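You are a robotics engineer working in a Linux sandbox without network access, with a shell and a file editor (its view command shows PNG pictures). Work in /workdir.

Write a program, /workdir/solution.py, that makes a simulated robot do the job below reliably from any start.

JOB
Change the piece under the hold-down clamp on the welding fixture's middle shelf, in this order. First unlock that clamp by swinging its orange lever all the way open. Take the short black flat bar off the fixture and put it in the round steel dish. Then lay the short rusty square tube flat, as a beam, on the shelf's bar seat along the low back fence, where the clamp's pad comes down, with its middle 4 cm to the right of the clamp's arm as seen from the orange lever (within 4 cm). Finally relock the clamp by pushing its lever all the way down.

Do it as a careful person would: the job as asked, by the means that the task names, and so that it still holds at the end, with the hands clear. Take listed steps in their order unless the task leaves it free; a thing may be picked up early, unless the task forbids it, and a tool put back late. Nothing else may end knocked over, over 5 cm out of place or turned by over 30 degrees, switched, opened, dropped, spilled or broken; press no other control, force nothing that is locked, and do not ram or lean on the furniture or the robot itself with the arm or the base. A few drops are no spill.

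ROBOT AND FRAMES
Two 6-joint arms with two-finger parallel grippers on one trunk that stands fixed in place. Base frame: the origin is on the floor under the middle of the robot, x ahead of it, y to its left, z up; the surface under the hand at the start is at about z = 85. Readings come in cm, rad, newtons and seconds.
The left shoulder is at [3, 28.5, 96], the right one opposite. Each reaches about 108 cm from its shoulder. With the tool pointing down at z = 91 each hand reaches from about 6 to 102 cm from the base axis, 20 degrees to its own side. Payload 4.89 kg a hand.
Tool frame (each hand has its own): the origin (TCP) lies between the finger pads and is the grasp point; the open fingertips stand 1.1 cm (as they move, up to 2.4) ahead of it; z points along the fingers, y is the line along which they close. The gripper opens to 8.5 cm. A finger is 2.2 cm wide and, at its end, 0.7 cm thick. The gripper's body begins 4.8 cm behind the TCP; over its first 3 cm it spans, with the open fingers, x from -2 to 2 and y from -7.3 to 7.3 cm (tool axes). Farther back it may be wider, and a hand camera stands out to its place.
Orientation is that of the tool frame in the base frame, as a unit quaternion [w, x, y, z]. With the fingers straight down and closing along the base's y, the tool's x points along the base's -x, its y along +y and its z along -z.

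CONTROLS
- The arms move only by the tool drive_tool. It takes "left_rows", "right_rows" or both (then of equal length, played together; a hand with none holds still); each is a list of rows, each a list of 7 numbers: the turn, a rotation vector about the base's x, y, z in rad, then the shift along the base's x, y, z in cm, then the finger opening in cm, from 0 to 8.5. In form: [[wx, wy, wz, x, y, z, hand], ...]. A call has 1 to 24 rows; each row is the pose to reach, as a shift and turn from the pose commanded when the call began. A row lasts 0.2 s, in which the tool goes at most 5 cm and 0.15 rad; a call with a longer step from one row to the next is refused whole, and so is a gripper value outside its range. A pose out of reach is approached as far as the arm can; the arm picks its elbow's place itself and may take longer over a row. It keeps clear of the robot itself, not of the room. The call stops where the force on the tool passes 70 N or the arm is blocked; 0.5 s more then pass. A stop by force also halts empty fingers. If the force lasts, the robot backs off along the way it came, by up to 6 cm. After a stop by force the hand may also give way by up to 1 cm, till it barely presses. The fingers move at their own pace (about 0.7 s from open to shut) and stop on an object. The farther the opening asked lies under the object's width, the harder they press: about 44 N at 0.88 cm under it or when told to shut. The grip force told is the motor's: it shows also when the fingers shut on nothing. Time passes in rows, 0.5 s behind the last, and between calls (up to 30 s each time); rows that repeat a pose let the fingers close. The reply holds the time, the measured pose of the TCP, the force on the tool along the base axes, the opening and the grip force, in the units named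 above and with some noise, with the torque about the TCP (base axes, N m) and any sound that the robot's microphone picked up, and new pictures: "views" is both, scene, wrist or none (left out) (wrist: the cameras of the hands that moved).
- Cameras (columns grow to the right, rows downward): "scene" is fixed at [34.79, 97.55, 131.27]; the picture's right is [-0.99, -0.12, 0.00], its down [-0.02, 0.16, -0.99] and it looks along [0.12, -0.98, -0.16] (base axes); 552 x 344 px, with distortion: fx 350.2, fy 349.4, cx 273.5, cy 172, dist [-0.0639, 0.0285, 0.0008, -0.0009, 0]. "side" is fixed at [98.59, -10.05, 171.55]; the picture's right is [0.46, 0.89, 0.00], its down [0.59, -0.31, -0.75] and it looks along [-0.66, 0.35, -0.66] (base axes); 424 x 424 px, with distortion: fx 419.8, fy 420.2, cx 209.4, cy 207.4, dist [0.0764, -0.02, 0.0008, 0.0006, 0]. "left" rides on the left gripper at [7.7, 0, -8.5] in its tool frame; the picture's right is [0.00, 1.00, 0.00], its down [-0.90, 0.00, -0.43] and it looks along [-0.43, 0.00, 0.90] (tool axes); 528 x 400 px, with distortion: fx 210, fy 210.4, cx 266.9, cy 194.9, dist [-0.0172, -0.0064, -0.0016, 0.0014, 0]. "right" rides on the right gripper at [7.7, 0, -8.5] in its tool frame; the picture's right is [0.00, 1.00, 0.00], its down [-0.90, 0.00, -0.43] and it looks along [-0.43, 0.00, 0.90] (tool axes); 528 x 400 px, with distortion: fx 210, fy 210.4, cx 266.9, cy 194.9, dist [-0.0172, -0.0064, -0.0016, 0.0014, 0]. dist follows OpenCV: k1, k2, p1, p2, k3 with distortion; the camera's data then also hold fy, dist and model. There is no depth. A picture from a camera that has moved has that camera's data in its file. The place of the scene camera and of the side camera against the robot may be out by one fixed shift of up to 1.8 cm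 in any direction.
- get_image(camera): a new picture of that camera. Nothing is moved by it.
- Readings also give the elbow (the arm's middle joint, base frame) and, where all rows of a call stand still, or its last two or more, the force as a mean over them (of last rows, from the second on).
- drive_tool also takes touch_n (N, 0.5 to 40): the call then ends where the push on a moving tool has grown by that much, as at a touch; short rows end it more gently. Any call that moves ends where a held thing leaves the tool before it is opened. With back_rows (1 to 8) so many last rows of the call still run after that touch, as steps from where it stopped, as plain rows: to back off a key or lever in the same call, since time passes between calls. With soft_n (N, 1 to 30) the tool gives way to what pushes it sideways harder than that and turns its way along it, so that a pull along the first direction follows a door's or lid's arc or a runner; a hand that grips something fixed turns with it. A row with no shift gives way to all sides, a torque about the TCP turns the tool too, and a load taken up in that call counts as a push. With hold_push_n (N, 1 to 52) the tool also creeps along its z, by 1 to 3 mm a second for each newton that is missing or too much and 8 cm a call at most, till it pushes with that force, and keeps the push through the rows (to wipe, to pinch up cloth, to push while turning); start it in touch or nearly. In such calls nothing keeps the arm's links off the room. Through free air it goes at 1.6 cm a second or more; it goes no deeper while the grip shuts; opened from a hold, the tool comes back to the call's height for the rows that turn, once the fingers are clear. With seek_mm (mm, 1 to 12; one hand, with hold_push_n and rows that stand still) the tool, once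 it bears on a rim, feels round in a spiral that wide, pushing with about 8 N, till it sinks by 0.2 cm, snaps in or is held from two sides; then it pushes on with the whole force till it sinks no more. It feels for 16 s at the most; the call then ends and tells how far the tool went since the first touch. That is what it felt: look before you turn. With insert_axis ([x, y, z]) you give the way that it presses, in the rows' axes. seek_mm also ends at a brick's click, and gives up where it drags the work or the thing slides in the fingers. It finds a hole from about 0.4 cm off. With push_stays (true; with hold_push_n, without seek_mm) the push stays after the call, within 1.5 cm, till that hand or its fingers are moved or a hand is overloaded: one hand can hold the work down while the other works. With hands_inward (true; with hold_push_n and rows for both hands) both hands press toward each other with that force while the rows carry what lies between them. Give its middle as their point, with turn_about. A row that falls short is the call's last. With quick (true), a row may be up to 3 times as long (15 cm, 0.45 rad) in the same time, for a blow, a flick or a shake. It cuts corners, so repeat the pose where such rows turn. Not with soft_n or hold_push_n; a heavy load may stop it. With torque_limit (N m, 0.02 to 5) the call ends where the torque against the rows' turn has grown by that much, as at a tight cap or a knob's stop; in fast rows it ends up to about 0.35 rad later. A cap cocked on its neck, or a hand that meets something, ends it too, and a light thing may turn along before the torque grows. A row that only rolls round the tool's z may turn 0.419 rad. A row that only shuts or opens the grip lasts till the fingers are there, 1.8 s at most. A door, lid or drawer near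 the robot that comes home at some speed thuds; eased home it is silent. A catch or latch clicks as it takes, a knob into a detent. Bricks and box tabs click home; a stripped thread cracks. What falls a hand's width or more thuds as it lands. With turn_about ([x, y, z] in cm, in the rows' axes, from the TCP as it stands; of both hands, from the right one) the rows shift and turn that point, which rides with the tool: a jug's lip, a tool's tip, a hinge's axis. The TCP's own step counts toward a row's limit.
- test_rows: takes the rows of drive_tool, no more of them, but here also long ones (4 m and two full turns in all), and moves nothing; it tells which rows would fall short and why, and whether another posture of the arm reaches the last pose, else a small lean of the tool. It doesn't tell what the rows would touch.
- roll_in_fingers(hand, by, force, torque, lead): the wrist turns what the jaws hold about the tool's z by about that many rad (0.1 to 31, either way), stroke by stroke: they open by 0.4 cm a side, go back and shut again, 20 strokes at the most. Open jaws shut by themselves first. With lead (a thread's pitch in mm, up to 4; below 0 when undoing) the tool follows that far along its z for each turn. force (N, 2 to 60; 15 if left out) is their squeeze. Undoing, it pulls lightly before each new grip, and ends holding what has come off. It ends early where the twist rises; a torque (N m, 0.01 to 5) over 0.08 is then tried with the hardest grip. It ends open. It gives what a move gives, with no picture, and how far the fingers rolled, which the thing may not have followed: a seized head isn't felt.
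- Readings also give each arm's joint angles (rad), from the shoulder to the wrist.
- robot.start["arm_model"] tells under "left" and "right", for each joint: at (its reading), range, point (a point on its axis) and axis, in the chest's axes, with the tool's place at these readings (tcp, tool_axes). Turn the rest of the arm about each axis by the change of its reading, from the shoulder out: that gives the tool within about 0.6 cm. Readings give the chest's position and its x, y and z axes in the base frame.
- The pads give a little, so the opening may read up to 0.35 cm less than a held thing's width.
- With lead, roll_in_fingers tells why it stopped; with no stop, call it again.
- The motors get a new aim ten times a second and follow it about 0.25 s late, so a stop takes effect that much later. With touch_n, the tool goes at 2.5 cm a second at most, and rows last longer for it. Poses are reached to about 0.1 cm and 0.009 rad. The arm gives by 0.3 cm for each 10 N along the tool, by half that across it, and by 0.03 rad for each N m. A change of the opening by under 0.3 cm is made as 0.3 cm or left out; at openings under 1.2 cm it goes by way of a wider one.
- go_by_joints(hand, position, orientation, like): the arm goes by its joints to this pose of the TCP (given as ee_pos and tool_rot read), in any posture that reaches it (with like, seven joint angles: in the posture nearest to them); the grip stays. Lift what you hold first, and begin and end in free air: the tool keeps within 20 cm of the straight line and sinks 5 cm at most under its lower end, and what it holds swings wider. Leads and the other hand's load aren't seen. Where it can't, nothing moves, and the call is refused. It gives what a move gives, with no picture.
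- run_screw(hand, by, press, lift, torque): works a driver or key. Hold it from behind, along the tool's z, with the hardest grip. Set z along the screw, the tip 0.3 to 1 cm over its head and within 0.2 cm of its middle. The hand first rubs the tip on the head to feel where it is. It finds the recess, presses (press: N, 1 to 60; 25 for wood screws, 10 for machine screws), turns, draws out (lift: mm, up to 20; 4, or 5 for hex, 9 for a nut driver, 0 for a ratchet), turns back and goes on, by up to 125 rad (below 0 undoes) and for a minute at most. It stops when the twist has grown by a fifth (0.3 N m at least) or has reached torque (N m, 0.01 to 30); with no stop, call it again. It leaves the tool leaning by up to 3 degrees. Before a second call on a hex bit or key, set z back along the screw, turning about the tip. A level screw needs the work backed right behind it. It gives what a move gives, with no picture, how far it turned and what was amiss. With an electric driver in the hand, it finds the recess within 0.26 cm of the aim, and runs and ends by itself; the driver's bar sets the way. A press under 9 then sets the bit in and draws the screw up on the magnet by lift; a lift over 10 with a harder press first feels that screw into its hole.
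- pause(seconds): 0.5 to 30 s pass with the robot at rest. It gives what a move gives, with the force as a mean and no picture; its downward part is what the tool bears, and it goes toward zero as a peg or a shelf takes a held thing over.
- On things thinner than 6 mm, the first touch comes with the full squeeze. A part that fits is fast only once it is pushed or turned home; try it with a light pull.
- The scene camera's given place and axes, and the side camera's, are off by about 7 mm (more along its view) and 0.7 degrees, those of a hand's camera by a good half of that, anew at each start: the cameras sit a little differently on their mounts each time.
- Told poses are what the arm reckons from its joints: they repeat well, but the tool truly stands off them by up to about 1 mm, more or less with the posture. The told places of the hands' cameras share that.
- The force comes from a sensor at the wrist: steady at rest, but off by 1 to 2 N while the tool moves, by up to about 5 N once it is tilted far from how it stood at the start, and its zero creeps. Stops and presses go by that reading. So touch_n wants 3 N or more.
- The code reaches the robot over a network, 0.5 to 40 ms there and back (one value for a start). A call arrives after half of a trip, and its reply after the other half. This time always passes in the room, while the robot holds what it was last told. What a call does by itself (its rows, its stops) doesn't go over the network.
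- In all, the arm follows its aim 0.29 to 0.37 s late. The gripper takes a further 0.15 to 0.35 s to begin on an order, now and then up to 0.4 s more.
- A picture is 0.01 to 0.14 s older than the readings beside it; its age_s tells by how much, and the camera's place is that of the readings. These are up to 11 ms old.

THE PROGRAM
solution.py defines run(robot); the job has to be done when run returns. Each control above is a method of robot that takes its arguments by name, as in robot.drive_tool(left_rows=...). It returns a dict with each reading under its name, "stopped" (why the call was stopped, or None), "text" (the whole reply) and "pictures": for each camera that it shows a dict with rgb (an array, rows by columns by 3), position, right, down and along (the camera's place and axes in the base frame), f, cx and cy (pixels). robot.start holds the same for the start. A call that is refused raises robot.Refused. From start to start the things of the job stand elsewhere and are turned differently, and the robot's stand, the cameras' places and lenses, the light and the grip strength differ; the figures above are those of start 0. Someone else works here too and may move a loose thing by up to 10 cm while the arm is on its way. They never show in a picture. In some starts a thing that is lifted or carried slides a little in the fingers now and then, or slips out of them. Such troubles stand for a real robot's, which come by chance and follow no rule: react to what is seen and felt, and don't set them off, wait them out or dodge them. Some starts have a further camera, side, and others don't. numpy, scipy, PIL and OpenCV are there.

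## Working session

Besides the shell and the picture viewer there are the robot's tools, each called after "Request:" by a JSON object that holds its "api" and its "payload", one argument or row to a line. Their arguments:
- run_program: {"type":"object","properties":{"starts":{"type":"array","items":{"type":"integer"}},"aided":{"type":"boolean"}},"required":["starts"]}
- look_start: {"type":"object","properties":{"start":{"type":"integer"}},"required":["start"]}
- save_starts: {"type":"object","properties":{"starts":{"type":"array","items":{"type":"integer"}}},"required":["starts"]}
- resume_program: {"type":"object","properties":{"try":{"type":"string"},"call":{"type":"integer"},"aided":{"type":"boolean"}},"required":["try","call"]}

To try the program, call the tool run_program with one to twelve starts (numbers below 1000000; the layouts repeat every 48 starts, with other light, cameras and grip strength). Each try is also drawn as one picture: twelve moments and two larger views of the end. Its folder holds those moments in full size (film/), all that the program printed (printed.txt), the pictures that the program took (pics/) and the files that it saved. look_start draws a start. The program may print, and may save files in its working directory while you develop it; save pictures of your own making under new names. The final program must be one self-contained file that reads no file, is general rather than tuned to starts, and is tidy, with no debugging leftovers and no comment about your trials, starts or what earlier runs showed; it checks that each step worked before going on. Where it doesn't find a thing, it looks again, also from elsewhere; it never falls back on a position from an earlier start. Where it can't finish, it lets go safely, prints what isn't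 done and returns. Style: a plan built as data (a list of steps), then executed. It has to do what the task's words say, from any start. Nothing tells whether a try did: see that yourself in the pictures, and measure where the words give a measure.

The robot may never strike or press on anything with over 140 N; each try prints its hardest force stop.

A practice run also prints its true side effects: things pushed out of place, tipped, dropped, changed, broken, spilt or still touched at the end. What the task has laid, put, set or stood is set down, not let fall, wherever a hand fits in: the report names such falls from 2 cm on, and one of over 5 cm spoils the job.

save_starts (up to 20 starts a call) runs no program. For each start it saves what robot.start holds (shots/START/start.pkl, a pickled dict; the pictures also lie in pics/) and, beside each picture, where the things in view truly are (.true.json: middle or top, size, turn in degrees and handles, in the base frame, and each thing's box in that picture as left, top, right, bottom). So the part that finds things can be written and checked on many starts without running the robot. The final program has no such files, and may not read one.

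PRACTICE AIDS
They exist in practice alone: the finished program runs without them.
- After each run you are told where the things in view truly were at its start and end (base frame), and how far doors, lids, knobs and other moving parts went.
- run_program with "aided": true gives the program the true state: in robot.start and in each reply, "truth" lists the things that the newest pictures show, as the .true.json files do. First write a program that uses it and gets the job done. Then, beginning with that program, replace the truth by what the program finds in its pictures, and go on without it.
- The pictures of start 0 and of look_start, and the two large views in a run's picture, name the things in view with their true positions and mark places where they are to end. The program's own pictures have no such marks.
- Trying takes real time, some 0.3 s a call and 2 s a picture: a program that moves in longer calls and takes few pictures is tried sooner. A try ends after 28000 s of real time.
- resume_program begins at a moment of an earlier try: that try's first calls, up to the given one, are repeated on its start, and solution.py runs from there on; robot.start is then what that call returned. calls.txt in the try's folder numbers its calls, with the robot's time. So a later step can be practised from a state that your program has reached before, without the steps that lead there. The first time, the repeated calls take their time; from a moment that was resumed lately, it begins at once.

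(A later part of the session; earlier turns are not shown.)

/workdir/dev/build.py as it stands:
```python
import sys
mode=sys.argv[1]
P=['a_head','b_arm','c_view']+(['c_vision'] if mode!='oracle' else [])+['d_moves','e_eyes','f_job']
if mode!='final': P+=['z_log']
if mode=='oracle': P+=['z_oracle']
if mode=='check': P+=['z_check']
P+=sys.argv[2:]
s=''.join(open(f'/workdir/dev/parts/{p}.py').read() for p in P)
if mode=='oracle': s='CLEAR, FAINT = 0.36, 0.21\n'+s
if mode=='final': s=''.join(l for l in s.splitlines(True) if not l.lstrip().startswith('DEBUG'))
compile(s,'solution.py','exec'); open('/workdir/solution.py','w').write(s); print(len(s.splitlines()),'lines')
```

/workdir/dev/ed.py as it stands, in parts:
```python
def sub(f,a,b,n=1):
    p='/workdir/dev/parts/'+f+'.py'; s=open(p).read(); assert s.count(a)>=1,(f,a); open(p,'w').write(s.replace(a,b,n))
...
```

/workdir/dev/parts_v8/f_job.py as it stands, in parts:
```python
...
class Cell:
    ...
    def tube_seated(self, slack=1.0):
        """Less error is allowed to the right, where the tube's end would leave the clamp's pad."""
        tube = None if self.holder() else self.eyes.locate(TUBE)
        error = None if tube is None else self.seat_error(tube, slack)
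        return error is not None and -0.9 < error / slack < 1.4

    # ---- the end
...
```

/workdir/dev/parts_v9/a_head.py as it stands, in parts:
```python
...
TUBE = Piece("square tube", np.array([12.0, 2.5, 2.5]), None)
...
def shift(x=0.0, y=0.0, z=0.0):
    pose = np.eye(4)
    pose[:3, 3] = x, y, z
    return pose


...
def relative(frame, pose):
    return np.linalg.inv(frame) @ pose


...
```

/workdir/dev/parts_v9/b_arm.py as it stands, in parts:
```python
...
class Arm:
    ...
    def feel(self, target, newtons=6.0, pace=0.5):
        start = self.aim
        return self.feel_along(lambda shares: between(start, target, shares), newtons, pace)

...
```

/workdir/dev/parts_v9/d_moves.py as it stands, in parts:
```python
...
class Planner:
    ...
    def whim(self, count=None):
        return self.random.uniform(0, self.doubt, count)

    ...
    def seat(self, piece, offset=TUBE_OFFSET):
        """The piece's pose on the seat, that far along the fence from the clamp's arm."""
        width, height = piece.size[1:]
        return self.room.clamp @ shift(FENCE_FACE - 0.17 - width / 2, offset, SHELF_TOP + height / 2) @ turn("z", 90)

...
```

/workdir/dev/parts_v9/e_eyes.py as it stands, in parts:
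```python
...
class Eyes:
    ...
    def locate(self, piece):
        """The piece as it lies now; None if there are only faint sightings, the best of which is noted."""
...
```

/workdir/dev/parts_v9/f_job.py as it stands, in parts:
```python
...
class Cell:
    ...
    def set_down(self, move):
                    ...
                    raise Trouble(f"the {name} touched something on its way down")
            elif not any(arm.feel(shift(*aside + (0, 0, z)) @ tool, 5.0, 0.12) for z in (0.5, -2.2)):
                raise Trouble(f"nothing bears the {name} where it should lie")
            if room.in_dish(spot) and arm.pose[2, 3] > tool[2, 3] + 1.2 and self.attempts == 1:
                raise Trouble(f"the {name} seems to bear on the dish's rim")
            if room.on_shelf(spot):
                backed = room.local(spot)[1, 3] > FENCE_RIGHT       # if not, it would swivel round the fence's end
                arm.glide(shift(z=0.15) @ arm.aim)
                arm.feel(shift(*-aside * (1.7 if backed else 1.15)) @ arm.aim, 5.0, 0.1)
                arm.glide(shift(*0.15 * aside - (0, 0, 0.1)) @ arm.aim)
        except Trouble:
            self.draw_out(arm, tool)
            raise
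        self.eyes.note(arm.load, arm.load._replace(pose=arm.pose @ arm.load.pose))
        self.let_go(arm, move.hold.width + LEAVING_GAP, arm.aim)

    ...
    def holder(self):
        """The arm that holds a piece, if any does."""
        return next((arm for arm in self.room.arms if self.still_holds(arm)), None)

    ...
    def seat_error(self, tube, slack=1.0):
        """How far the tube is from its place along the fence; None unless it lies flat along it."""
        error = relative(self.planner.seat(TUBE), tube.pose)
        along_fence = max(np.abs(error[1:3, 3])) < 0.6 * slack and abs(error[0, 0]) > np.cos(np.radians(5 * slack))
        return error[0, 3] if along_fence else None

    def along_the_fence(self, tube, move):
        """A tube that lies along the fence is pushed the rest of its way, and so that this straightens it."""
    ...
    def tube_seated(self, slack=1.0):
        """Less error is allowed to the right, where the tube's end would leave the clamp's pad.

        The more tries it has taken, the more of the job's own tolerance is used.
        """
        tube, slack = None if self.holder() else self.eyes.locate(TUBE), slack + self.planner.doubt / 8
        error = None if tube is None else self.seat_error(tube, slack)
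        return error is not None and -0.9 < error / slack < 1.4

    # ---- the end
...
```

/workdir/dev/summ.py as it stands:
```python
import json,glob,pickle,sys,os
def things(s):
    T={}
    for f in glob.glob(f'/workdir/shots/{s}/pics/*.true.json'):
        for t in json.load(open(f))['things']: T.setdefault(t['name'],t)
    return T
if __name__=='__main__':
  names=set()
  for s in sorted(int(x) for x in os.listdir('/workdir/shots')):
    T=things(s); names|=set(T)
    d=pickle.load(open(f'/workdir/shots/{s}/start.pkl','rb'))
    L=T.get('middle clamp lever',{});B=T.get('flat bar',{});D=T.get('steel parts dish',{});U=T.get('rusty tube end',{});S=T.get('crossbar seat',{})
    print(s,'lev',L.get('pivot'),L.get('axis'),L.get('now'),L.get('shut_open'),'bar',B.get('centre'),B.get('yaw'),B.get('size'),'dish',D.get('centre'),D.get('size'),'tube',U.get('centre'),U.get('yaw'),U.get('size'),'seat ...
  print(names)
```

```bash
cd /workdir; for d in runs/052_*; do echo $d; grep "square tube" $d/log.txt | grep "LIFT\|PUSH\|DRAG" | cut -c1-140; done
```

```text
runs/052_start1155
    LIFT square tube [-14.57   0.8  -32.85] left grip [ 5.   -0.    1.57] z [-0.34  0.   -0.94] spot [10.4  -6.6  -5.47]
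    PUSH square tube [10.49 -6.65 -5.55] [-0.08  2.95  0.  ] ('right', 'z', array([ 0.6 ,  0.37, -0.71]), 'x', array([-0.52,  0.85, -0.  ]))
runs/052_start1157
    LIFT square tube [-16.8    5.73 -32.85] left grip [ 4.5  -0.    1.58] z [-0.39  0.   -0.92] spot [10.4  -6.6  -5.47]
    PUSH square tube [10.33 -6.7  -5.55] [0.05 3.   0.  ] ('left', 'z', array([ 0.67,  0.55, -0.5 ]), 'x', array([ 0.63, -0.78,  0.  ]))
runs/052_start1158
    LIFT square tube [-19.31   5.2  -32.85] left grip [-4.5   0.    1.58] z [ 0.39  0.   -0.92] spot [10.4  -6.6  -5.47]
    PUSH square tube [10.39 -6.76 -5.55] [0.01 3.06 0.  ] ('left', 'z', array([ 0.67,  0.55, -0.5 ]), 'x', array([ 0.64, -0.77,  0.  ]))
runs/052_start1165
    LIFT square tube [-17.48   8.53 -32.85] left grip [-4.5   0.    1.58] z [ 0.39  0.   -0.92] spot [10.4  -6.6  -5.47]
    PUSH square tube [10.44 -6.79 -5.55] [-0.08  3.09  0.  ] ('right', 'z', array([ 0.6 ,  0.76, -0.26]), 'x', array([-0.78,  0.62, -0.  ]))
runs/052_start1170
    LIFT square tube [-19.72  -7.18 -32.85] left grip [-4.5   0.    1.57] z [ 0.34  0.   -0.94] spot [10.48 -6.6  -5.55]
    PUSH square tube [10.42 -7.02 -5.55] [0.04 3.32 0.  ] ('left', 'z', array([ 0.56,  0.66, -0.5 ]), 'x', array([-0.33, -0.38, -0.87]))
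runs/052_start1180
    LIFT square tube [-19.85 -13.72 -32.85] left grip [-4.5   0.    1.58] z [ 0.45  0.   -0.89] spot [10.4  -6.6  -5.47]
    PUSH square tube [10.31 -6.87 -5.55] [0.12 3.17 0.  ] ('left', 'z', array([ 0.68,  0.53, -0.5 ]), 'x', array([ 0.61, -0.79,  0.  ]))
runs/052_start1192
    LIFT square tube [-11.47   8.17 -32.85] left grip [ 5.   -0.    1.57] z [-0.34  0.   -0.94] spot [10.4  -6.6  -5.47]
    LIFT square tube [ -1.34  -5.72 -32.05] left grip [ 4.5  -0.    1.58] z [-0.45  0.   -0.89] spot [-19.   -12.   -32.85]
    LIFT square tube [-19.19 -11.59 -32.85] left grip [ 5.   -0.    1.57] z [-0.34  0.   -0.94] spot [10.4  -6.6  -5.47]
    LIFT square tube [ 9.16 -6.94 -5.55] right grip [ 5.   -0.    1.57] z [-0.34  0.   -0.94] spot [10.32 -6.6  -5.39]
    LIFT square tube [ 9.73 -6.69 -5.55] right grip [ 5.   -0.    1.58] z [-0.39  0.   -0.92] spot [10.32 -6.6  -5.39]
    PUSH square tube [ 9.61 -6.52 -5.55] [-0.61  2.82  0.  ] ('right', 'z', array([ 0.82,  0.51, -0.26]), 'x', array([ 0.53, -0.85,  0.  ]))
    PUSH square tube [ 8.9  -3.71 -5.55] [ 0.16 -2.88  0.  ] ('left', 'z', array([ 0.53, -0.81, -0.26]), 'x', array([-0.14,  0.22, -0.97]))
    LIFT square tube [ 9.22 -6.44 -5.55] right grip [ 4.5  -0.    1.57] z [-0.34  0.   -0.94] spot [10.32 -6.6  -5.39]
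    LIFT square tube [ 9.77 -6.63 -5.55] right grip [ 5.   -0.    1.58] z [-0.45  0.   -0.89] spot [10.32 -6.6  -5.39]
    PUSH square tube [ 9.77 -6.45 -5.55] [0.36 2.75 0.  ] ('right', 'z', array([ 0.59,  0.77, -0.26]), 'x', array([-0.79,  0.61, -0.  ]))
runs/052_start1198
    LIFT square tube [-20.45   1.2  -32.85] left grip [ 4.5  -0.    1.58] z [-0.45  0.   -0.89] spot [10.4  -6.6  -5.47]
    PUSH square tube [10.36 -6.78 -5.55] [0.14 3.08 0.  ] ('left', 'z', array([ 0.69,  0.53, -0.5 ]), 'x', array([ 0.61, -0.79,  0.  ]))
runs/052_start1199
    LIFT square tube [-10.74  -8.18 -32.85] left grip [ 3.   -0.    1.34] z [-0.  0. -1.] spot [10.48 -4.   -5.55]
runs/052_start1228
    LIFT square tube [-19.68 -13.76 -32.85] left grip [-4.5   0.    1.58] z [ 0.45  0.   -0.89] spot [10.4  -6.6  -5.47]
    PUSH square tube [10.42 -6.58 -5.55] [-0.09  2.88  0.  ] ('left', 'z', array([ 0.64,  0.58, -0.5 ]), 'x', array([0.37, 0.33, 0.87]))
```

```bash
cd /workdir; cat dev/mock.py | head -220
```

```text
"""Kinematic stand-in for the robot: tests planning and routing offline."""
import pickle,sys,time,os,io,contextlib,subprocess
import numpy as np
sys.path.insert(0,'/workdir/dev')
from summ import things
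SRC=''.join(open(f'/workdir/dev/{os.environ.get("PARTS","parts")}/{p}.py').read() for p in ['a_head','b_arm','c_view','d_moves','e_eyes','f_job','z_log','z_oracle'])
SRC='CLEAR, FAINT = 0.36, 0.21\n'+SRC.replace('_pk.dump(','(lambda *a:0)(').replace('open(f"view_{_N[0]:03d}.pkl", "wb")','0').replace('"log.txt"','_LOGF')
import itertools
def _edges(b):
    b=np.reshape(b,(3,2)); out=[]
    for ax in range(3):
        for c in itertools.product(*np.delete(b,ax,0)):
            t=np.arange(b[ax,0],b[ax,1]+.2,.4).clip(*b[ax]); out.append(np.insert(np.tile(c,(len(t),1)),ax,t,axis=1))
    return np.vstack(out)
EDG=np.vstack([_edges(b) for b in ((-3.3,22,-32.6,-20.4,-15.4,-14.7),(-5.55,15,-8.15,6.6,-7.6,-6.8),(-3.6,22,20.9,33.1,-15.4,-14.7))])
def housing(L,a,piv):
    sw,sh,el=a[:3]; out=np.array([np.cos(sw),-np.sin(sw),0]); up=np.array([0,0,1.]); inw=np.cross(out,up)*L.sign
    end=L.base+(L.upper*(np.sin(sh)*out+np.cos(sh)*up)+L.fore*(np.sin(sh+el)*out+np.cos(sh+el)*up))*L.sign-piv
    d=EDG-end; ax=d@inw; rad=np.linalg.norm(d-ax[:,None]*inw,axis=1); q=np.stack([rad-6.05,np.abs(ax+.3)-5],1)
    e=np.linalg.norm(np.maximum(q,0),axis=1)+np.minimum(q.max(1),0); i=e.argmin(); return round(e[i],2),EDG[i].round(1).tolist(),round(ax[i],1),round(rad[i],1)
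def trial(s,seed=None,kind=None):
    G={'_LOGF':f'/tmp/mock_{s}_{seed}.txt'}
    if os.path.exists(G['_LOGF']): os.remove(G['_LOGF'])
    exec(compile(SRC,'mocksrc','exec'),G); globals().update({k:G[k] for k in 'shift turn apply relative heading gap corners resting BAR TUBE Rotation Linkage box_distance piece_balls ball_distance'.split()})
    rng=np.random.default_rng([s,seed or 0])
    class M:
        class Refused(Exception): pass
        def __init__(m):
            m.start=pickle.load(open(f'/workdir/shots/{s}/start.pkl','rb')); T=things(s); off=np.array(eval(os.environ.get('OFF','0,0'))+(0,))
            for t in T.values():
                for k in ('pivot','centre'):
                    if k in t: t[k]=(t[k]+off).tolist()
            m.C=shift(*T['middle clamp lever']['pivot']); m.lever=0.; m.dish=np.array(T['steel parts dish']['centre'],float); t=T['rusty tube end']
            m.P={'flat bar':BAR._replace(pose=m.C@shift(9.1,-3.8,-6.2)@turn('z',90)),'rusty tube end':TUBE._replace(pose=shift(*t['centre'][:2],86.25)@turn('z',t['yaw']))}
            m.pose={};m.w={};m.held={};m.clock=0;m.ev=[];m.L={k:Linkage(m.start,k) for k in('left','right')}
            for k in m.L:
                w,x,y,z=m.start[k+'_tool_rot']; p=shift(*m.start[k+'_ee_pos']); p[:3,:3]=Rotation.from_quat([x,y,z,w]).as_matrix(); m.pose[k]=p; m.w[k]=8.5; m.held[k]=None
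            if os.environ.get('NEAR'):
                sp=float(os.environ['NEAR']); m.lever=58.; m.P['flat bar']=BAR._replace(pose=shift(*m.dish[:2],87.4))
                while 1:
                    x,y,a=10.65-abs(rng.normal(0,1.0*sp)),rng.uniform(-7.6,-4+2*sp),90+rng.normal(0,7*sp); q=TUBE._replace(pose=m.C@shift(x,y,-5.55)@turn('z',a))
                    l=apply(np.linalg.inv(m.C),apply(q.pose,[(u,v,0) for u in np.linspace(-6,6,25) for v in (-1.25,1.25)]))
                    if not ((l[:,0]>11.9)&(l[:,1]>-4.7)).any() and not ((l[:,0]<3.3)&(abs(l[:,1])<2.4)).any(): break
                m.P['rusty tube end']=q; m.ev.append(f'from {x:.1f} {y:.1f} {a:.0f}')
            m.todo=kind; m.slip_at=rng.uniform(0,1)
        def loc(m,p): return relative(m.C,p)
        def support(m,p):
            l=m.loc(p.pose)[:3,3]
            if l[2]>-9 and -5.5<l[0]<15 and -8.4<l[1]<6.2: return 112.3
            if np.hypot(*(p.pose[:2,3]-m.dish[:2]))<2: return 86.8
            return 86.2 if 1<l[0]<20 and -44<l[1]<48 else 85.
        def settle(m,n):
            p=m.P[n]; q=p._replace(pose=shift(*p.pose[:3,3])@turn('z',heading(p.pose))); m.P[n]=q._replace(pose=resting(q,q.pose,m.support(q)))
        def scatter(m,n):
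            q=m.P[n]
            for _ in range(200):
                m.P[n]=q._replace(pose=shift(*rng.normal(0,2.5,2))@shift(*q.pose[:3,3])@turn('z',heading(q.pose)+rng.normal(0,35))); m.settle(n)
                b=piece_balls(m.P[n]); l=apply(np.linalg.inv(m.C),b[:,:3])
                if (box_distance(l,G['FIXTURE_BOXES'][2:]+G['OPEN_CLAMP_BOXES'])>b[:,3]*.75).all() and l[:,0].mean()>-28 and (np.hypot(*(b[:,:2]-m.dish[:2]).T).min()>8.3 or b[0,2]>100): return
        def free(m,p,n):
            l=apply(np.linalg.inv(m.C),corners(p))
            if m.loc(p.pose)[2,3]>-9: return l[:,0].min()>3.4 and l[:,0].max()<11.85 and -7<l[:,1].mean()<5
            b=piece_balls(p)
            return l[:,0].max()<-0.5 and l[:,0].min()>-29 and np.hypot(*(b[:,:2]-m.dish[:2]).T).min()>9.2 and all(ball_distance(b[:,:3],piece_balls(o)).min()>2 for k,o in m.P.items() if k!=n)
        def nudge(m,what):
            for _ in range(300):
                a=rng.uniform(0,7); d=shift(*rng.uniform(3,10)*np.array([np.cos(a),np.sin(a)]))
                if what=='dish':
                    c=m.dish+d[:3,3]; l=c-m.C[:3,3]
                    if -23<l[0]<-7.7 and l[1]>-50 and np.hypot(*(piece_balls(m.P['rusty tube end'])[:,:2]-c[:2]).T).min()>9.2: m.dish=c; m.ev.append(f'dish->{np.round(l[:2])}'); return
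                else:
                    p=m.P[what]; q=p._replace(pose=d@p.pose@turn('z',rng.uniform(-25,25)*(what!='flat bar' or .3)))
                    if m.free(q,what): m.P[what]=q; m.ev.append(f'{what}->{np.round(m.loc(q.pose)[:2,3],1)} {heading(q.pose):.0f}'); return
        def reply(m,stop=None):
            r={'stopped':stop,'text':'','clock':m.clock}
            for k,p in m.pose.items():
                x,y,z,w=Rotation.from_matrix(p[:3,:3]).as_quat()
                r.update({k+'_ee_pos':p[:3,3].tolist(),k+'_tool_rot':[w,x,y,z],k+'_ft_force':[0,0,0],k+'_grip_width':m.w[k],k+'_finger_force':0})
            return r
        def audit(m,k,rows,p0,touch_n):
            'true clearance along free-air moves, with the fingers as they really are'
            room=G['_ROOM'][0]
            if touch_n or room.clamp is None or np.abs(rows[:,3:6]).max()<2: return
            P=[p0]
            for r in rows:
                p=shift(*p0[:3,3]+r[3:6]); p[:3,:3]=Rotation.from_rotvec(r[:3]).as_matrix()@p0[:3,:3]; P+=list(G['between'](P[-1],p,[.25,.5,.75,1]))
            arm=room.arms[k=='right']; o=m.w[k] if m.held[k] else rows[-1][6]; A=arm.linkage.joints(np.array(P),-np.inf)
            c=room.clearance(arm,A,opening=o,load=arm.load); far=np.minimum(gap(np.array(P),P[0])[0],gap(np.array(P),P[-1])[0])
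            i=c.argmin(); m.fc=min(getattr(m,'fc',(99,)),(round(float(c[i]),2),m.loc(P[i])[:3,3].round().tolist(),round(float(o),1),bool(arm.load),round(float(far[i]),1)))
        def get_image(m,camera):
            r={'pictures':{camera:m.start['pictures'][camera]},'truth':[{'name':'middle clamp lever','pivot':m.C[:3,3],'now':m.lever},{'name':'steel parts dish','centre':m.dish}]}
            for n,p in m.P.items():
                r['truth'].append({'name':n,'centre':p.pose[:3,3],'yaw':heading(p.pose),'tilt':0,'foot_top_z':0})
            return r
        def drive_tool(m,left_rows=None,right_rows=None,touch_n=None,**kw):
            k='left' if left_rows else 'right'; rows=np.array(left_rows or right_rows); p0=m.pose[k]; prev=p0
            if len(rows)>24: raise m.Refused('rows')
            m.audit(k,rows,p0,touch_n)
            for r in rows:
                p=shift(*p0[:3,3]+r[3:6]); p[:3,:3]=Rotation.from_rotvec(r[:3]).as_matrix()@p0[:3,:3]; m.clock+=.2
                d,a=gap(prev,p)
                if d>5 or a>8.6: raise m.Refused(f'step {d} {a}')
                prev=p; back=m.L[k].posture(m.L[k].joints(p[None],-np.inf))[0][0]
                if not gap(back,p)[0]<0.3: m.ev.append(f'short {k} call {G["_N"][0]+1} {np.round(m.loc(p)[:3,3])} {gap(back,p)[0]:.1f}'); continue
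                h=m.held[k]; m.pose[k]=p; m.hz=min(getattr(m,'hz',(99,)),housing(m.L[k],m.L[k].joints(p[None],-np.inf)[0],m.C[:3,3])+(k,h[0] if h else ''))
                if h=='lever':
                    l=m.loc(p)[:3,3]; a=np.degrees(np.arctan2(l[2],-l[0])+np.arctan2(2.7,10.7)); m.lever=float(np.clip(a,0,58))
                    if touch_n and not -2<a<60: return m.reply('touch')
                elif h:
                    n,rel=h; q=m.P[n]._replace(pose=p@rel); m.P[n]=q; c=corners(q)
                    if touch_n and (c[:,2].min()<m.support(q)-.08 or (m.support(q)>100 and c[:,0].max()>m.C[0,3]+11.9)): return m.reply('touch')
                    if not touch_n and m.todo=='slip '+n and rng.uniform()<.04 and m.loc(q.pose)[0,3]>-28:
                        m.todo=None; m.held[k]=None; m.w[k]=0; m.scatter(n); m.ev.append(f'slip {np.round(m.loc(m.P[n].pose)[:3,3])}'); return m.reply('left the tool')
                if not h and m.w[k]<.1 and touch_n:
                    on=getattr(m,'on',None)
                    if on and p[2,3]<on[1][2,3]+.1:
                        m.P[on[0]]=m.P[on[0]]._replace(pose=shift(*(p-on[1])[:2,3])@on[2]); q=m.P[on[0]]
                        if m.loc(q.pose)[2,3]>-9:
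                            tip=shift(*apply(p,[(0,0,2.4)])[0])
                            for a in sorted(range(-60,61),key=abs):
                                r=tip@turn('z',a)@np.linalg.inv(tip)@q.pose; l=apply(m.loc(r),[(u,v,w) for u in np.linspace(-6,6,25) for v in (-q.size[1]/2,q.size[1]/2) for w in (-q.size[2]/2,q.size[2]/2)])
                                if not ((l[:,0]>11.95)&(l[:,1]>-4.7)).any(): m.P[on[0]]=q._replace(pose=r); break
                        continue
                    if on: m.settle(on[0]); m.on=None; continue
                    if touch_n==5:
                        for n,q in m.P.items():
                            l=apply(relative(q.pose,p),[(x,y,2.4) for x in(-1.1,1.1) for y in(-.7,.7)])
                            if (abs(l)<q.size/2).all(1).any(): m.on=(n,p,q.pose); return m.reply('touch')
                        continue
                    for n,q in m.P.items():
                        l=apply(relative(q.pose,p),[(x,y,2.4) for x in np.linspace(-1.1,1.1,9) for y in np.linspace(-.7,.7,9)]); l=l[(abs(l[:,0])<6)&(abs(l[:,1:])<q.size[1:]/2).all(1)]
                        if len(l):
                            x=l[abs(l[:,0]).argmin(),0]
                            if abs(x)<5: return m.reply('touch')
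                            m.P[n]=q._replace(pose=q.pose@shift(x-6*np.sign(x))); d=rows[-1][3:6]; u=-np.sign(x)*q.pose[:3,0]
                            if d@u>.5:
                                side=np.cross(u,d)[2]/(d@u)*abs(x-6*np.sign(x)); pv=shift(-2.4*np.sign(x)); m.P[n]=q._replace(pose=m.P[n].pose@pv@turn('z',-np.degrees(side/8.4)*np.sign(q.pose[2,2]+1e-6))@np.linalg.inv(pv))
                if m.todo in m.P and not h and m.lever+(m.todo!='flat bar')*(m.loc(m.P['flat bar'].pose)[2,3]>-9)*-99>50 and np.linalg.norm(p[:3,3]-m.P[m.todo].pose[:3,3])<22: m.nudge(m.todo); m.todo=None
                if m.todo=='dish' and h and h!='lever' and np.linalg.norm(p[:3,3]-m.dish)<25: m.nudge('dish'); m.todo=None
            o=rows[-1][6]; p=m.pose[k]
            if o>m.w[k]+.2:
                if m.held[k] and m.held[k]!='lever': m.settle(m.held[k][0])
                m.held[k]=None; m.w[k]=o
            elif o<m.w[k] and not m.held[k]:
                w0=m.w[k]; m.w[k]=o
                if o==0:
                    if np.linalg.norm((m.C@turn('y',m.lever)@shift(-10.5,0,-2.7))[:3,3]-p[:3,3])<1: m.held[k]='lever'; m.w[k]=1.16
                    for n,q in m.P.items():
                        g=np.stack(np.meshgrid(*[np.linspace(-a/2,a/2,int(a*4)) for a in q.size]),-1).reshape(-1,3); l=apply(relative(p,q.pose),g)
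                        l=l[(abs(l[:,0])<1.1)&(l[:,2]<2.3)&(l[:,2]>-2)&(abs(l[:,1])<w0/2+.1)]
                        if len(l)>3: m.held[k]=(n,relative(p,q.pose)); m.w[k]=np.ptp(l[:,1])
            m.clock+=.5
            return m.reply()
    m=M(); t=time.time(); out=io.StringIO()
    with contextlib.redirect_stdout(out): G['run'](m)
    b=m.P['flat bar'].pose[:3,3]; l=m.loc(m.P['rusty tube end'].pose)[:3,3]
    ok=np.hypot(*(b-m.dish)[:2])<1.6 and np.linalg.norm(l-[10.5,-4,-5.55])<1 and m.lever<1 and 'Not done' not in out.getvalue()
    if os.environ.get('NEAR'): m.ev.append(f"to {l[0]:.1f} {l[1]:.1f} {heading(m.P['rusty tube end'].pose)%180:.0f} "+''.join(x.split()[0][0]+'-'*x.strip().endswith('None') for x in open(G['_LOGF']) if x.split()[0] in ('PUSH','DRAG','LIFT')))
    msgs=[x.split(': ',1)[-1] for x in out.getvalue().splitlines()]
    from itertools import groupby
    return f"{'ok  ' if ok else 'FAIL'} {s} {seed} px{m.C[0,3]:.0f},{m.C[1,3]:.0f} hz {m.hz if m.hz[0]<1 else str()} fc {m.fc if m.fc[0]<0.6 else str()} {kind} {sorted(set(m.ev))} {[f'{len(list(g))}x {k}' for k,g in groupby(msgs[:-1])]} {msgs[-1]}"
KINDS=['flat bar','rusty tube end','dish','slip flat bar','slip rusty tube end']
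def _one(a):
    try: return trial(*a)
    except Exception:
        import traceback; return f'CRASH {a} '+traceback.format_exc()
if __name__=='__main__':
    from multiprocessing import Pool
    kind=sys.argv[1]; seed=int(sys.argv[2]); S=[int(a) for a in sys.argv[3:]] or range(48)
    jobs=[(s,seed+i*bool(os.environ.get('NEAR')),None if kind=='none' else KINDS[(s+seed)%5] if kind=='any' else KINDS[int(kind)]) for i,s in enumerate(S)]
    with Pool(2) as p:
        for r in p.imap(_one,jobs): print(r,flush=True)
```

```bash
cd /workdir/dev && export OMP_NUM_THREADS=1 OPENBLAS_NUM_THREADS=1 && cat ed.py && python - <<'E'
from ed import *
sub('f_job', '''                arm.feel(shift(*-aside * (1.7 if backed else 1.15)) @ arm.aim, 5.0, 0.1)
''','''                share = 1.7 if backed else min(1.15 + planner.whim(), 1.7)
                arm.feel(shift(*-aside * share) @ arm.aim, 5.0, 0.1)
''')
sub('f_job', '''        """How far the tube is from its place along the fence; None unless it lies flat along it."""
        error = relative(self.planner.seat(TUBE), tube.pose)
''','''        """How far the tube is from its place along the fence; None unless it lies flat along it.

        The more tries it has taken, the more of the job's own tolerance is used.
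        """
        error, slack = relative(self.planner.seat(TUBE), tube.pose), slack + self.planner.doubt / 5
''')
sub('f_job', '''        """Less error is allowed to the right, where the tube's end would leave the clamp's pad.

        The more tries it has taken, the more of the job's own tolerance is used.
        """
        tube, slack = None if self.holder() else self.eyes.locate(TUBE), slack + self.planner.doubt / 8
        error = None if tube is None else self.seat_error(tube, slack)
        return error is not None and -0.9 < error / slack < 1.4
''','''        """Less error is allowed to the right, where the tube's end would leave the clamp's pad."""
        tube = None if self.holder() else self.eyes.locate(TUBE)
        error = None if tube is None else self.seat_error(tube, slack)
        return error is not None and -0.9 < error / (slack + self.planner.doubt / 8) < 1.4
''')
E
diff -r parts parts_v9; (time python mock.py any 11 > /tmp/mock_any_v10.txt) 2>&1 | tail -3; grep -c "^ok" /tmp/mock_any_v10.txt; grep -v "^ok" /tmp/mock_any_v10.txt | cut -c1-600
```

```text
def sub(f,a,b,n=1):
    p='/workdir/dev/parts/'+f+'.py'; s=open(p).read(); assert s.count(a)>=1,(f,a); open(p,'w').write(s.replace(a,b,n))
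def cut(f,a,b,new):
    """replace from the start of a up to (not including) b"""
    p='/workdir/dev/parts/'+f+'.py'; s=open(p).read(); i=s.index(a); j=s.index(b,i+1) if b else len(s); open(p,'w').write(s[:i]+new+s[j:])
diff -r parts/f_job.py parts_v9/f_job.py
165,166c165
<                 share = 1.7 if backed else min(1.15 + planner.whim(), 1.7)
<                 arm.feel(shift(*-aside * share) @ arm.aim, 5.0, 0.1)
---
>                 arm.feel(shift(*-aside * (1.7 if backed else 1.15)) @ arm.aim, 5.0, 0.1)
243,247c242,243
<         """How far the tube is from its place along the fence; None unless it lies flat along it.
< 
<         The more tries it has taken, the more of the job's own tolerance is used.
<         """
<         error, slack = relative(self.planner.seat(TUBE), tube.pose), slack + self.planner.doubt / 5
---
>         """How far the tube is from its place along the fence; None unless it lies flat along it."""
>         error = relative(self.planner.seat(TUBE), tube.pose)
265,266c261,265
<         """Less error is allowed to the right, where the tube's end would leave the clamp's pad."""
<         tube = None if self.holder() else self.eyes.locate(TUBE)
---
>         """Less error is allowed to the right, where the tube's end would leave the clamp's pad.
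> 
>         The more tries it has taken, the more of the job's own tolerance is used.
>         """
>         tube, slack = None if self.holder() else self.eyes.locate(TUBE), slack + self.planner.doubt / 8
268c267
<         return error is not None and -0.9 < error / (slack + self.planner.doubt / 8) < 1.4
---
>         return error is not None and -0.9 < error / slack < 1.4
real	8m37.593s
user	16m4.666s
sys	0m30.944s
48
```

```bash
cd /workdir/dev && export OMP_NUM_THREADS=1 OPENBLAS_NUM_THREADS=1 && cut -c1-260 /tmp/mock_any_v10.txt | grep -v "hz  fc  " | head -20; (NEAR=1 timeout 500 python mock.py none 300 3 40 3 40 6 28 46 18 5 13 3 40 3 40 > /tmp/mock_near_v10.txt); cut -c1-200 /tmp/mock_near_v10.txt
```

```text
ok   2 11 px65,24 hz  fc (0.53, [9.0, -7.0, -4.0], 0.0, False, 0.0) slip flat bar ['slip [ 7. -7. -6.]'] ['1x The flat bar slipped out of the left hand.', '1x the flat bar has to be taken again.'] clock 246.09999999999582 calls 147 cpu 18.4
ok   3 11 px85,14 hz (np.float64(0.83), [-5.6, -6.1, -7.6], np.float64(-5.3), np.float64(6.9), 'left', 'flat bar') fc  slip rusty tube end ['slip [ -9. -14. -33.]'] ['1x the left arm was held up: left the tool.', '1x The square tube slipped out of the left han
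ok   6 11 px80,19 hz (np.float64(0.82), [-5.6, -7.8, -7.6], np.float64(-5.3), np.float64(6.9), 'left', 'flat bar') fc  dish ['dish->[-22. -41.]'] ['1x the dish is not where it was.'] clock 312.8999999999929 calls 161 cpu 18.6
ok   17 11 px50,24 hz  fc (0.17, [12.0, -9.0, -4.0], 3.2, True, 0.0) slip flat bar ['slip [ 9. -4. -6.]'] ['1x The flat bar slipped out of the left hand.', '1x the flat bar has to be taken again.', '1x the flat bar caught on something.'] clock 275.799999999994
ok   18 11 px80,29 hz (np.float64(0.77), [-5.6, -3.3, -7.6], np.float64(-5.6), np.float64(6.8), 'left', 'rusty tube end') fc  slip rusty tube end ['slip [ -1. -19. -33.]'] ['1x the left arm was held up: left the tool.', '1x The square tube slipped out of the l
ok   27 11 px50,19 hz  fc (0.2, [11.0, -11.0, -4.0], 3.2, True, 0.0) slip flat bar ['slip [ 8. -2. -6.]'] ['1x The flat bar slipped out of the left hand.', '1x the flat bar has to be taken again.', '1x the flat bar caught on something.'] clock 297.899999999993
ok   28 11 px80,19 hz (np.float64(0.83), [-5.6, -7.8, -7.6], np.float64(-5.3), np.float64(6.9), 'left', 'flat bar') fc  slip rusty tube end ['slip [-13. -21. -33.]'] ['1x the left arm was held up: left the tool.', '1x The square tube slipped out of the left ha
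ok   40 11 px85,14 hz (np.float64(0.83), [-5.6, -6.1, -7.6], np.float64(-5.3), np.float64(6.9), 'left', 'flat bar') fc  rusty tube end ['rusty tube end->[-2.7  5.9] -96'] [] clock 336.1999999999915 calls 165 cpu 28.1
ok   46 11 px80,19 hz (np.float64(0.82), [-5.6, -7.8, -7.6], np.float64(-5.3), np.float64(6.9), 'left', 'flat bar') fc  dish ['dish->[-16. -34.]'] ['1x the dish is not where it was.'] clock 307.09999999999314 calls 159 cpu 17.9
ok   47 11 px50,19 hz  fc (0.53, [9.0, -7.0, -4.0], 0.0, False, 0.0) slip flat bar ['slip [ 8. -2. -6.]'] ['1x The flat bar slipped out of the left hand.', '1x the flat bar has to be taken again.'] clock 333.4999999999918 calls 184 cpu 30.1
ok   3 300 px85,14 hz  fc  None ['from 10.2 -7.1 106', 'to 10.3 -3.7 90 DLP'] [] clock 243.3999999999956 calls 107 cpu 14.2
ok   40 301 px85,14 hz  fc  None ['from 9.2 -3.4 106', 'to 10.6 -4.1 95 PDPD'] [] clock 257.7999999999951 calls 115 cpu 21.2
ok   3 302 px85,14 hz  fc  None ['from 10.3 -4.3 97', 'to 10.3 -4.3 97 D-D-D-D-D-D-'] ['6x no hand can get at the square tube where it lies.'] clock 91.00000000000057 calls 59 cpu 9.2
ok   40 303 px85,14 hz  fc  None ['from 10.1 -6.7 102', 'to 10.1 -3.6 96 PDD-D-D-D-D-D-D-PP'] ['7x no hand can get at the square tube where it lies.'] clock 261.39999999999486 calls 117 cpu 19.5
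FAIL 6 304 px80,19 hz  fc  None ['from 10.0 -2.8 87', 'to 10.0 -2.8 87 '] [] clock 88.40000000000057 calls 49 cpu 6.9
ok   28 305 px80,19 hz  fc  None ['from 10.5 -4.0 98', 'to 10.4 -3.6 95 D-D-D-D-D-D-PP'] ['6x no hand can get at the square tube where it lies.'] clock 175.69999999999882 calls 92 cpu 15.6
ok   46 306 px80,19 hz (np.float64(0.97), [-5.6, -3.7, -6.8], np.float64(-5.1), np.float64(7.0), 'left', '') fc  None ['from 9.0 -3.0 86', 'to 10.4 -4.0 89 PD'] [] clock 168.79999999999916 calls 80 cp
ok   18 307 px80,29 hz  fc  None ['from 10.5 -6.0 91', 'to 10.5 -3.7 90 P'] [] clock 107.00000000000077 calls 60 cpu 7.4
ok   5 308 px75,14 hz (np.float64(0.92), [-3.3, -32.6, -15.4], np.float64(-1.0), np.float64(7.0), 'right', '') fc  None ['from 9.1 -6.8 87', 'to 10.3 -3.7 90 LP'] [] clock 181.79999999999853 calls 93 
ok   13 309 px70,9 hz  fc  None ['from 9.6 -7.6 94', 'to 10.3 -3.7 90 LP'] [] clock 201.39999999999768 calls 97 cpu 14.0
ok   3 310 px85,14 hz  fc  None ['from 10.2 -6.7 104', 'to 10.7 -4.2 93 PDD-D-PPD-D-D-PDPDDPD'] ['5x no hand can get at the square tube where it lies.'] clock 552.3999999999905 calls 228 cpu 48.2
ok   40 311 px85,14 hz (np.float64(0.71), [-3.3, -32.6, -15.4], np.float64(-2.1), np.float64(6.8), 'right', '') fc  None ['from 9.5 -7.2 89', 'to 10.3 -3.7 90 LP'] [] clock 194.39999999999793 calls 91
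ok   3 312 px85,14 hz  fc (0.03, [9.0, -13.0, -5.0], 2.5, True, 0.0) None ['from 9.8 -7.3 100', 'to 10.5 -3.7 90 LP'] ['1x the square tube caught on something.'] clock 190.6999999999981 calls 92 cpu 9
ok   40 313 px85,14 hz  fc  None ['from 10.0 -6.8 92', 'to 9.9 -3.7 90 P'] [] clock 128.30000000000106 calls 61 cpu 8.1
```

```bash
cd /workdir && cp -r dev/parts dev/parts_v10 && python dev/build.py final && python dev/lint.py; awk 'length>120' solution.py; grep -n "DEBUG\|truth\|open(" solution.py; wc -l solution.py; md5sum solution.py; cp solution.py dev/final_v10.py
```

```text
1829 lines
undefined set()
1829 solution.py
9f685d7f416597cbbb177488d4590f62  solution.py
```

Request:
{"api": "run_program", "payload": {
  "starts": [1134,1135,1136,1137,1138,1139,1140,1141,1142,1143,1144,1145]
}}

```text
start 1134: the program ran to its end; ended at 288 s after 126 calls; force stops 0; side effects: none; picture: runs/053_start1134/film.png
truly, at the start (base frame, cm): middle clamp lever middle [42.8, 18.8, 116.8], turned to -0.0 degrees (shut 0.0, open 58.0); flat bar middle [59.0, 15.0, 112.9], turned -90.0 degrees; steel parts dish middle [31.9, -11.4, 87.1], turned -83.0 degrees; rusty tube end middle [30.1, 13.4, 86.3], turned 147.0 degrees; crossbar seat top [60.4, 20.1, 112.3], turned -90.0 degrees; right clamp bar middle [56.3, -11.0, 138.7], turned to 0.0 degrees (shut -1.0, open 82.0); right push clamp plunger middle [61.1, -10.6, 133.5], slid to 0.0 (shut -0.1, open 1.4); right push clamp lever middle [59.7, -18.6, 133.5], turned to 0.0 degrees (shut 0.0, open 98.0); right clamp lever middle [57.9, -24.5, 138.7], turned to -0.0 degrees (shut 0.0, open 58.0); left clamp bar middle [56.3, 51.2, 138.1], turned to 0.0 degrees (shut -1.0, open 82.0); middle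 clamp bar middle [56.4, 18.8, 118.2], turned to -0.0 degrees (shut -1.0, open 82.0); left push clamp lever middle [57.1, 53.6, 133.6], turned to 98.0 degrees (shut 0.0, open 98.0); left push clamp plunger middle [61.1, 52.0, 133.6], slid to 1.21 (shut -0.1, open 1.4); foot plate middle [60.9, -7.6, 104.8], turned -90.0 degrees; welding fixture middle [58.7, 19.8, 115.6], turned -90.0 degrees; foot plate middle [60.4, 46.8, 104.8], turned -90.0 degrees
truly, at the end (base frame, cm): middle clamp lever middle [42.8, 18.8, 116.8], turned to -0.0 degrees (shut 0.0, open 58.0); flat bar middle [31.9, -11.4, 87.4], turned -105.0 degrees; steel parts dish middle [31.9, -11.5, 87.1], turned -83.0 degrees; rusty tube end middle [60.3, 14.9, 113.6], turned -90.0 degrees; crossbar seat top [60.4, 20.1, 112.3], turned -90.0 degrees; right clamp lever middle [57.9, -24.5, 138.7], turned to 0.0 degrees (shut 0.0, open 58.0); right push clamp lever middle [59.7, -18.6, 133.5], turned to 0.0 degrees (shut 0.0, open 98.0); foot plate middle [60.4, 46.8, 104.8], turned -90.0 degrees; middle clamp bar middle [56.4, 18.8, 118.2], turned to 0.0 degrees (shut -1.0, open 82.0); foot plate middle [27.4, -45.0, 91.3], turned -90.0 degrees; foot plate middle [28.3, -45.2, 90.7], turned -90.0 degrees; right clamp bar middle [56.3, -11.0, 138.7], turned to -0.0 degrees (shut -1.0, open 82.0); foot plate middle [28.0, -45.2, 90.1], turned -90.0 degrees; foot plate middle [27.5, -45.1, 89.5], turned -88.0 degrees
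truly, parts that move: middle clamp lever turns from 0 (shut) to 58 (open) degrees: -0 at the start, -0 to 57.8 on the way, -0 at the end; right clamp bar turns from -1 (shut) to 82 (open) degrees: 0 at the start, 0 to 0 on the way, -0 at the end; right push clamp plunger slides from -1 (shut) to 14 (open) mm: 0 at the start, 0 to 0 on the way, -0 at the end; right push clamp lever turns from 0 (shut) to 98 (open) degrees: 0 at the start, 0 to 0 on the way, 0 at the end; right clamp lever turns from 0 (shut) to 58 (open) degrees: -0 at the start, -0 to -0 on the way, 0 at the end; left clamp bar turns from -1 (shut) to 82 (open) degrees: 0 at the start, 0 to 0 on the way, -0 at the end; middle clamp bar turns from -1 (shut) to 82 (open) degrees: -0 at the start, -0 to 79.3 on the way, 0 at the end; left push clamp lever turns from 0 (shut) to 98 (open) degrees: 98 at the start, 98 to 98 on the way, 98 at the end
Done: find the fixture.
Done: unlock the middle clamp.
Done: put the flat bar in the dish.
Done: lay the tube on the bar seat.
Done: relock the middle clamp.
Done: see that both pieces are still in place.
Done: take the hands away.

start 1135: the program ran to its end; ended at 341 s after 152 calls; force stops 0; side effects: none; picture: runs/053_start1135/film.png
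truly, at the start (base frame, cm): middle clamp lever middle [47.8, 23.8, 116.8], turned to -0.0 degrees (shut 0.0, open 58.0); flat bar middle [64.0, 20.0, 112.9], turned -90.0 degrees; steel parts dish middle [38.7, -17.4, 87.1], turned -84.0 degrees; rusty tube end middle [40.0, 2.2, 86.3], turned 167.0 degrees; crossbar seat top [65.4, 25.1, 112.3], turned -90.0 degrees; right clamp bar middle [61.3, -6.0, 138.7], turned to 0.0 degrees (shut -1.0, open 82.0); right push clamp lever middle [64.7, -13.6, 133.5], turned to 0.0 degrees (shut 0.0, open 98.0); right clamp lever middle [62.9, -19.5, 138.7], turned to -0.0 degrees (shut 0.0, open 58.0); left clamp bar middle [61.3, 56.2, 138.1], turned to 0.0 degrees (shut -1.0, open 82.0); middle clamp bar middle [61.4, 23.8, 118.2], turned to -0.0 degrees (shut -1.0, open 82.0); left push clamp lever middle [62.1, 58.6, 133.6], turned to 98.0 degrees (shut 0.0, open 98.0); left push clamp plunger middle [66.1, 57.0, 133.6], slid to 1.21 (shut -0.1, open 1.4); foot plate middle [65.9, -2.6, 104.8], turned -90.0 degrees
truly, at the end (base frame, cm): middle clamp lever middle [47.8, 23.8, 116.8], turned to -0.0 degrees (shut 0.0, open 58.0); flat bar middle [38.7, -17.2, 87.4], turned 119.0 degrees; steel parts dish middle [38.6, -17.2, 87.1], turned -84.0 degrees; rusty tube end middle [65.3, 19.6, 113.6], turned -90.0 degrees; crossbar seat top [65.4, 25.1, 112.3], turned -90.0 degrees; left clamp bar middle [61.3, 56.2, 138.1], turned to -0.0 degrees (shut -1.0, open 82.0); left push clamp lever middle [62.1, 58.6, 133.6], turned to 98.0 degrees (shut 0.0, open 98.0); middle clamp bar middle [61.4, 23.8, 118.2], turned to 0.0 degrees (shut -1.0, open 82.0); right clamp lever middle [62.9, -19.5, 138.7], turned to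 0.0 degrees (shut 0.0, open 58.0); foot plate middle [32.4, -40.0, 91.3], turned -90.0 degrees; foot plate middle [65.4, 51.8, 104.8], turned -90.0 degrees; foot plate middle [33.3, -40.2, 90.7], turned -90.0 degrees; foot plate middle [33.0, -40.2, 90.1], turned -90.0 degrees
truly, parts that move: middle clamp lever turns from 0 (shut) to 58 (open) degrees: -0 at the start, -0 to 57.8 on the way, -0 at the end; right clamp bar turns from -1 (shut) to 82 (open) degrees: 0 at the start, 0 to 0 on the way, -0 at the end; right push clamp lever turns from 0 (shut) to 98 (open) degrees: 0 at the start, 0 to 0 on the way, 0 at the end; right clamp lever turns from 0 (shut) to 58 (open) degrees: -0 at the start, -0 to -0 on the way, 0 at the end; left clamp bar turns from -1 (shut) to 82 (open) degrees: 0 at the start, 0 to 0 on the way, -0 at the end; middle clamp bar turns from -1 (shut) to 82 (open) degrees: -0 at the start, -0 to 79.3 on the way, 0 at the end; left push clamp lever turns from 0 (shut) to 98 (open) degrees: 98 at the start, 98 to 98 on the way, 98 at the end; left push clamp plunger slides from -1 (shut) to 14 (open) mm: 12.1 at the start, 12.1 to 12.1 on the way, 12.1 at the end
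Done: find the fixture.
Done: unlock the middle clamp.
Done: put the flat bar in the dish.
Trying to lay the tube on the bar seat: the left arm was held up: stopped in row 9 (left hand): the held thing left the tool; the commanded pose is now the measured one.
The square tube slipped out of the left hand.
Done: lay the tube on the bar seat.
Done: relock the middle clamp.
Done: see that both pieces are still in place.
Done: take the hands away.

start 1136: the program ran to its end; ended at 303 s after 127 calls; force stops 0; side effects: none; picture: runs/053_start1136/film.png
truly, at the start (base frame, cm): middle clamp lever middle [42.8, 18.8, 116.8], turned to -0.0 degrees (shut 0.0, open 58.0); flat bar middle [59.0, 15.0, 112.9], turned -90.0 degrees; steel parts dish middle [27.1, -26.6, 87.1], turned 83.0 degrees; rusty tube end middle [33.5, 9.5, 86.3], turned 162.0 degrees; crossbar seat top [60.4, 20.1, 112.3], turned -90.0 degrees; right clamp bar middle [56.3, -11.0, 138.7], turned to 0.0 degrees (shut -1.0, open 82.0); right push clamp plunger middle [61.1, -10.6, 133.5], slid to 0.0 (shut -0.1, open 1.4); right push clamp lever middle [59.7, -18.6, 133.5], turned to 0.0 degrees (shut 0.0, open 98.0); right clamp lever middle [57.9, -24.5, 138.7], turned to -0.0 degrees (shut 0.0, open 58.0); middle clamp bar middle [56.4, 18.8, 118.2], turned to -0.0 degrees (shut -1.0, open 82.0); left clamp bar middle [56.3, 51.2, 138.1], turned to 0.0 degrees (shut -1.0, open 82.0); left push clamp lever middle [57.1, 53.6, 133.6], turned to 98.0 degrees (shut 0.0, open 98.0); foot plate middle [60.9, -7.6, 104.8], turned -90.0 degrees; welding fixture middle [58.7, 19.8, 115.6], turned -90.0 degrees
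truly, at the end (base frame, cm): middle clamp lever middle [42.8, 18.8, 116.8], turned to -0.0 degrees (shut 0.0, open 58.0); flat bar middle [27.2, -26.6, 87.3], turned 75.0 degrees; steel parts dish middle [27.1, -26.6, 87.1], turned 83.0 degrees; rusty tube end middle [60.3, 14.7, 113.6], turned -90.0 degrees; crossbar seat top [60.4, 20.1, 112.3], turned -90.0 degrees; left clamp bar middle [56.3, 51.2, 138.1], turned to -0.0 degrees (shut -1.0, open 82.0); left push clamp lever middle [57.1, 53.6, 133.6], turned to 98.0 degrees (shut 0.0, open 98.0); left clamp lever middle [57.9, 64.7, 138.1], turned to 0.0 degrees (shut 0.0, open 58.0); right clamp lever middle [57.9, -24.5, 138.7], turned to 0.0 degrees (shut 0.0, open 58.0); foot plate middle [60.4, 46.8, 104.8], turned -90.0 degrees; middle clamp bar middle [56.4, 18.8, 118.2], turned to 0.0 degrees (shut -1.0, open 82.0); foot plate middle [27.4, -45.0, 91.3], turned -90.0 degrees; foot plate middle [28.3, -45.2, 90.7], turned -90.0 degrees; right clamp bar middle [56.3, -11.0, 138.7], turned to -0.0 degrees (shut -1.0, open 82.0); foot plate middle [28.0, -45.2, 90.1], turned -90.0 degrees; foot plate middle [27.5, -45.1, 89.5], turned -88.0 degrees
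truly, parts that move: middle clamp lever turns from 0 (shut) to 58 (open) degrees: -0 at the start, -0 to 58 on the way, -0 at the end; right clamp bar turns from -1 (shut) to 82 (open) degrees: 0 at the start, 0 to 0 on the way, -0 at the end; right push clamp plunger slides from -1 (shut) to 14 (open) mm: 0 at the start, 0 to 0 on the way, -0 at the end; right push clamp lever turns from 0 (shut) to 98 (open) degrees: 0 at the start, 0 to 0 on the way, 0 at the end; right clamp lever turns from 0 (shut) to 58 (open) degrees: -0 at the start, -0 to -0 on the way, 0 at the end; middle clamp bar turns from -1 (shut) to 82 (open) degrees: -0 at the start, -0 to 79.8 on the way, 0 at the end; left clamp bar turns from -1 (shut) to 82 (open) degrees: 0 at the start, 0 to 0 on the way, -0 at the end; left push clamp lever turns from 0 (shut) to 98 (open) degrees: 98 at the start, 98 to 98 on the way, 98 at the end
Done: find the fixture.
Done: unlock the middle clamp.
Done: put the flat bar in the dish.
Done: lay the tube on the bar seat.
Done: relock the middle clamp.
Done: see that both pieces are still in place.
Done: take the hands away.

start 1137: the program ran to its end; ended at 454 s after 203 calls; force stops 0; side effects: none; picture: runs/053_start1137/film.png
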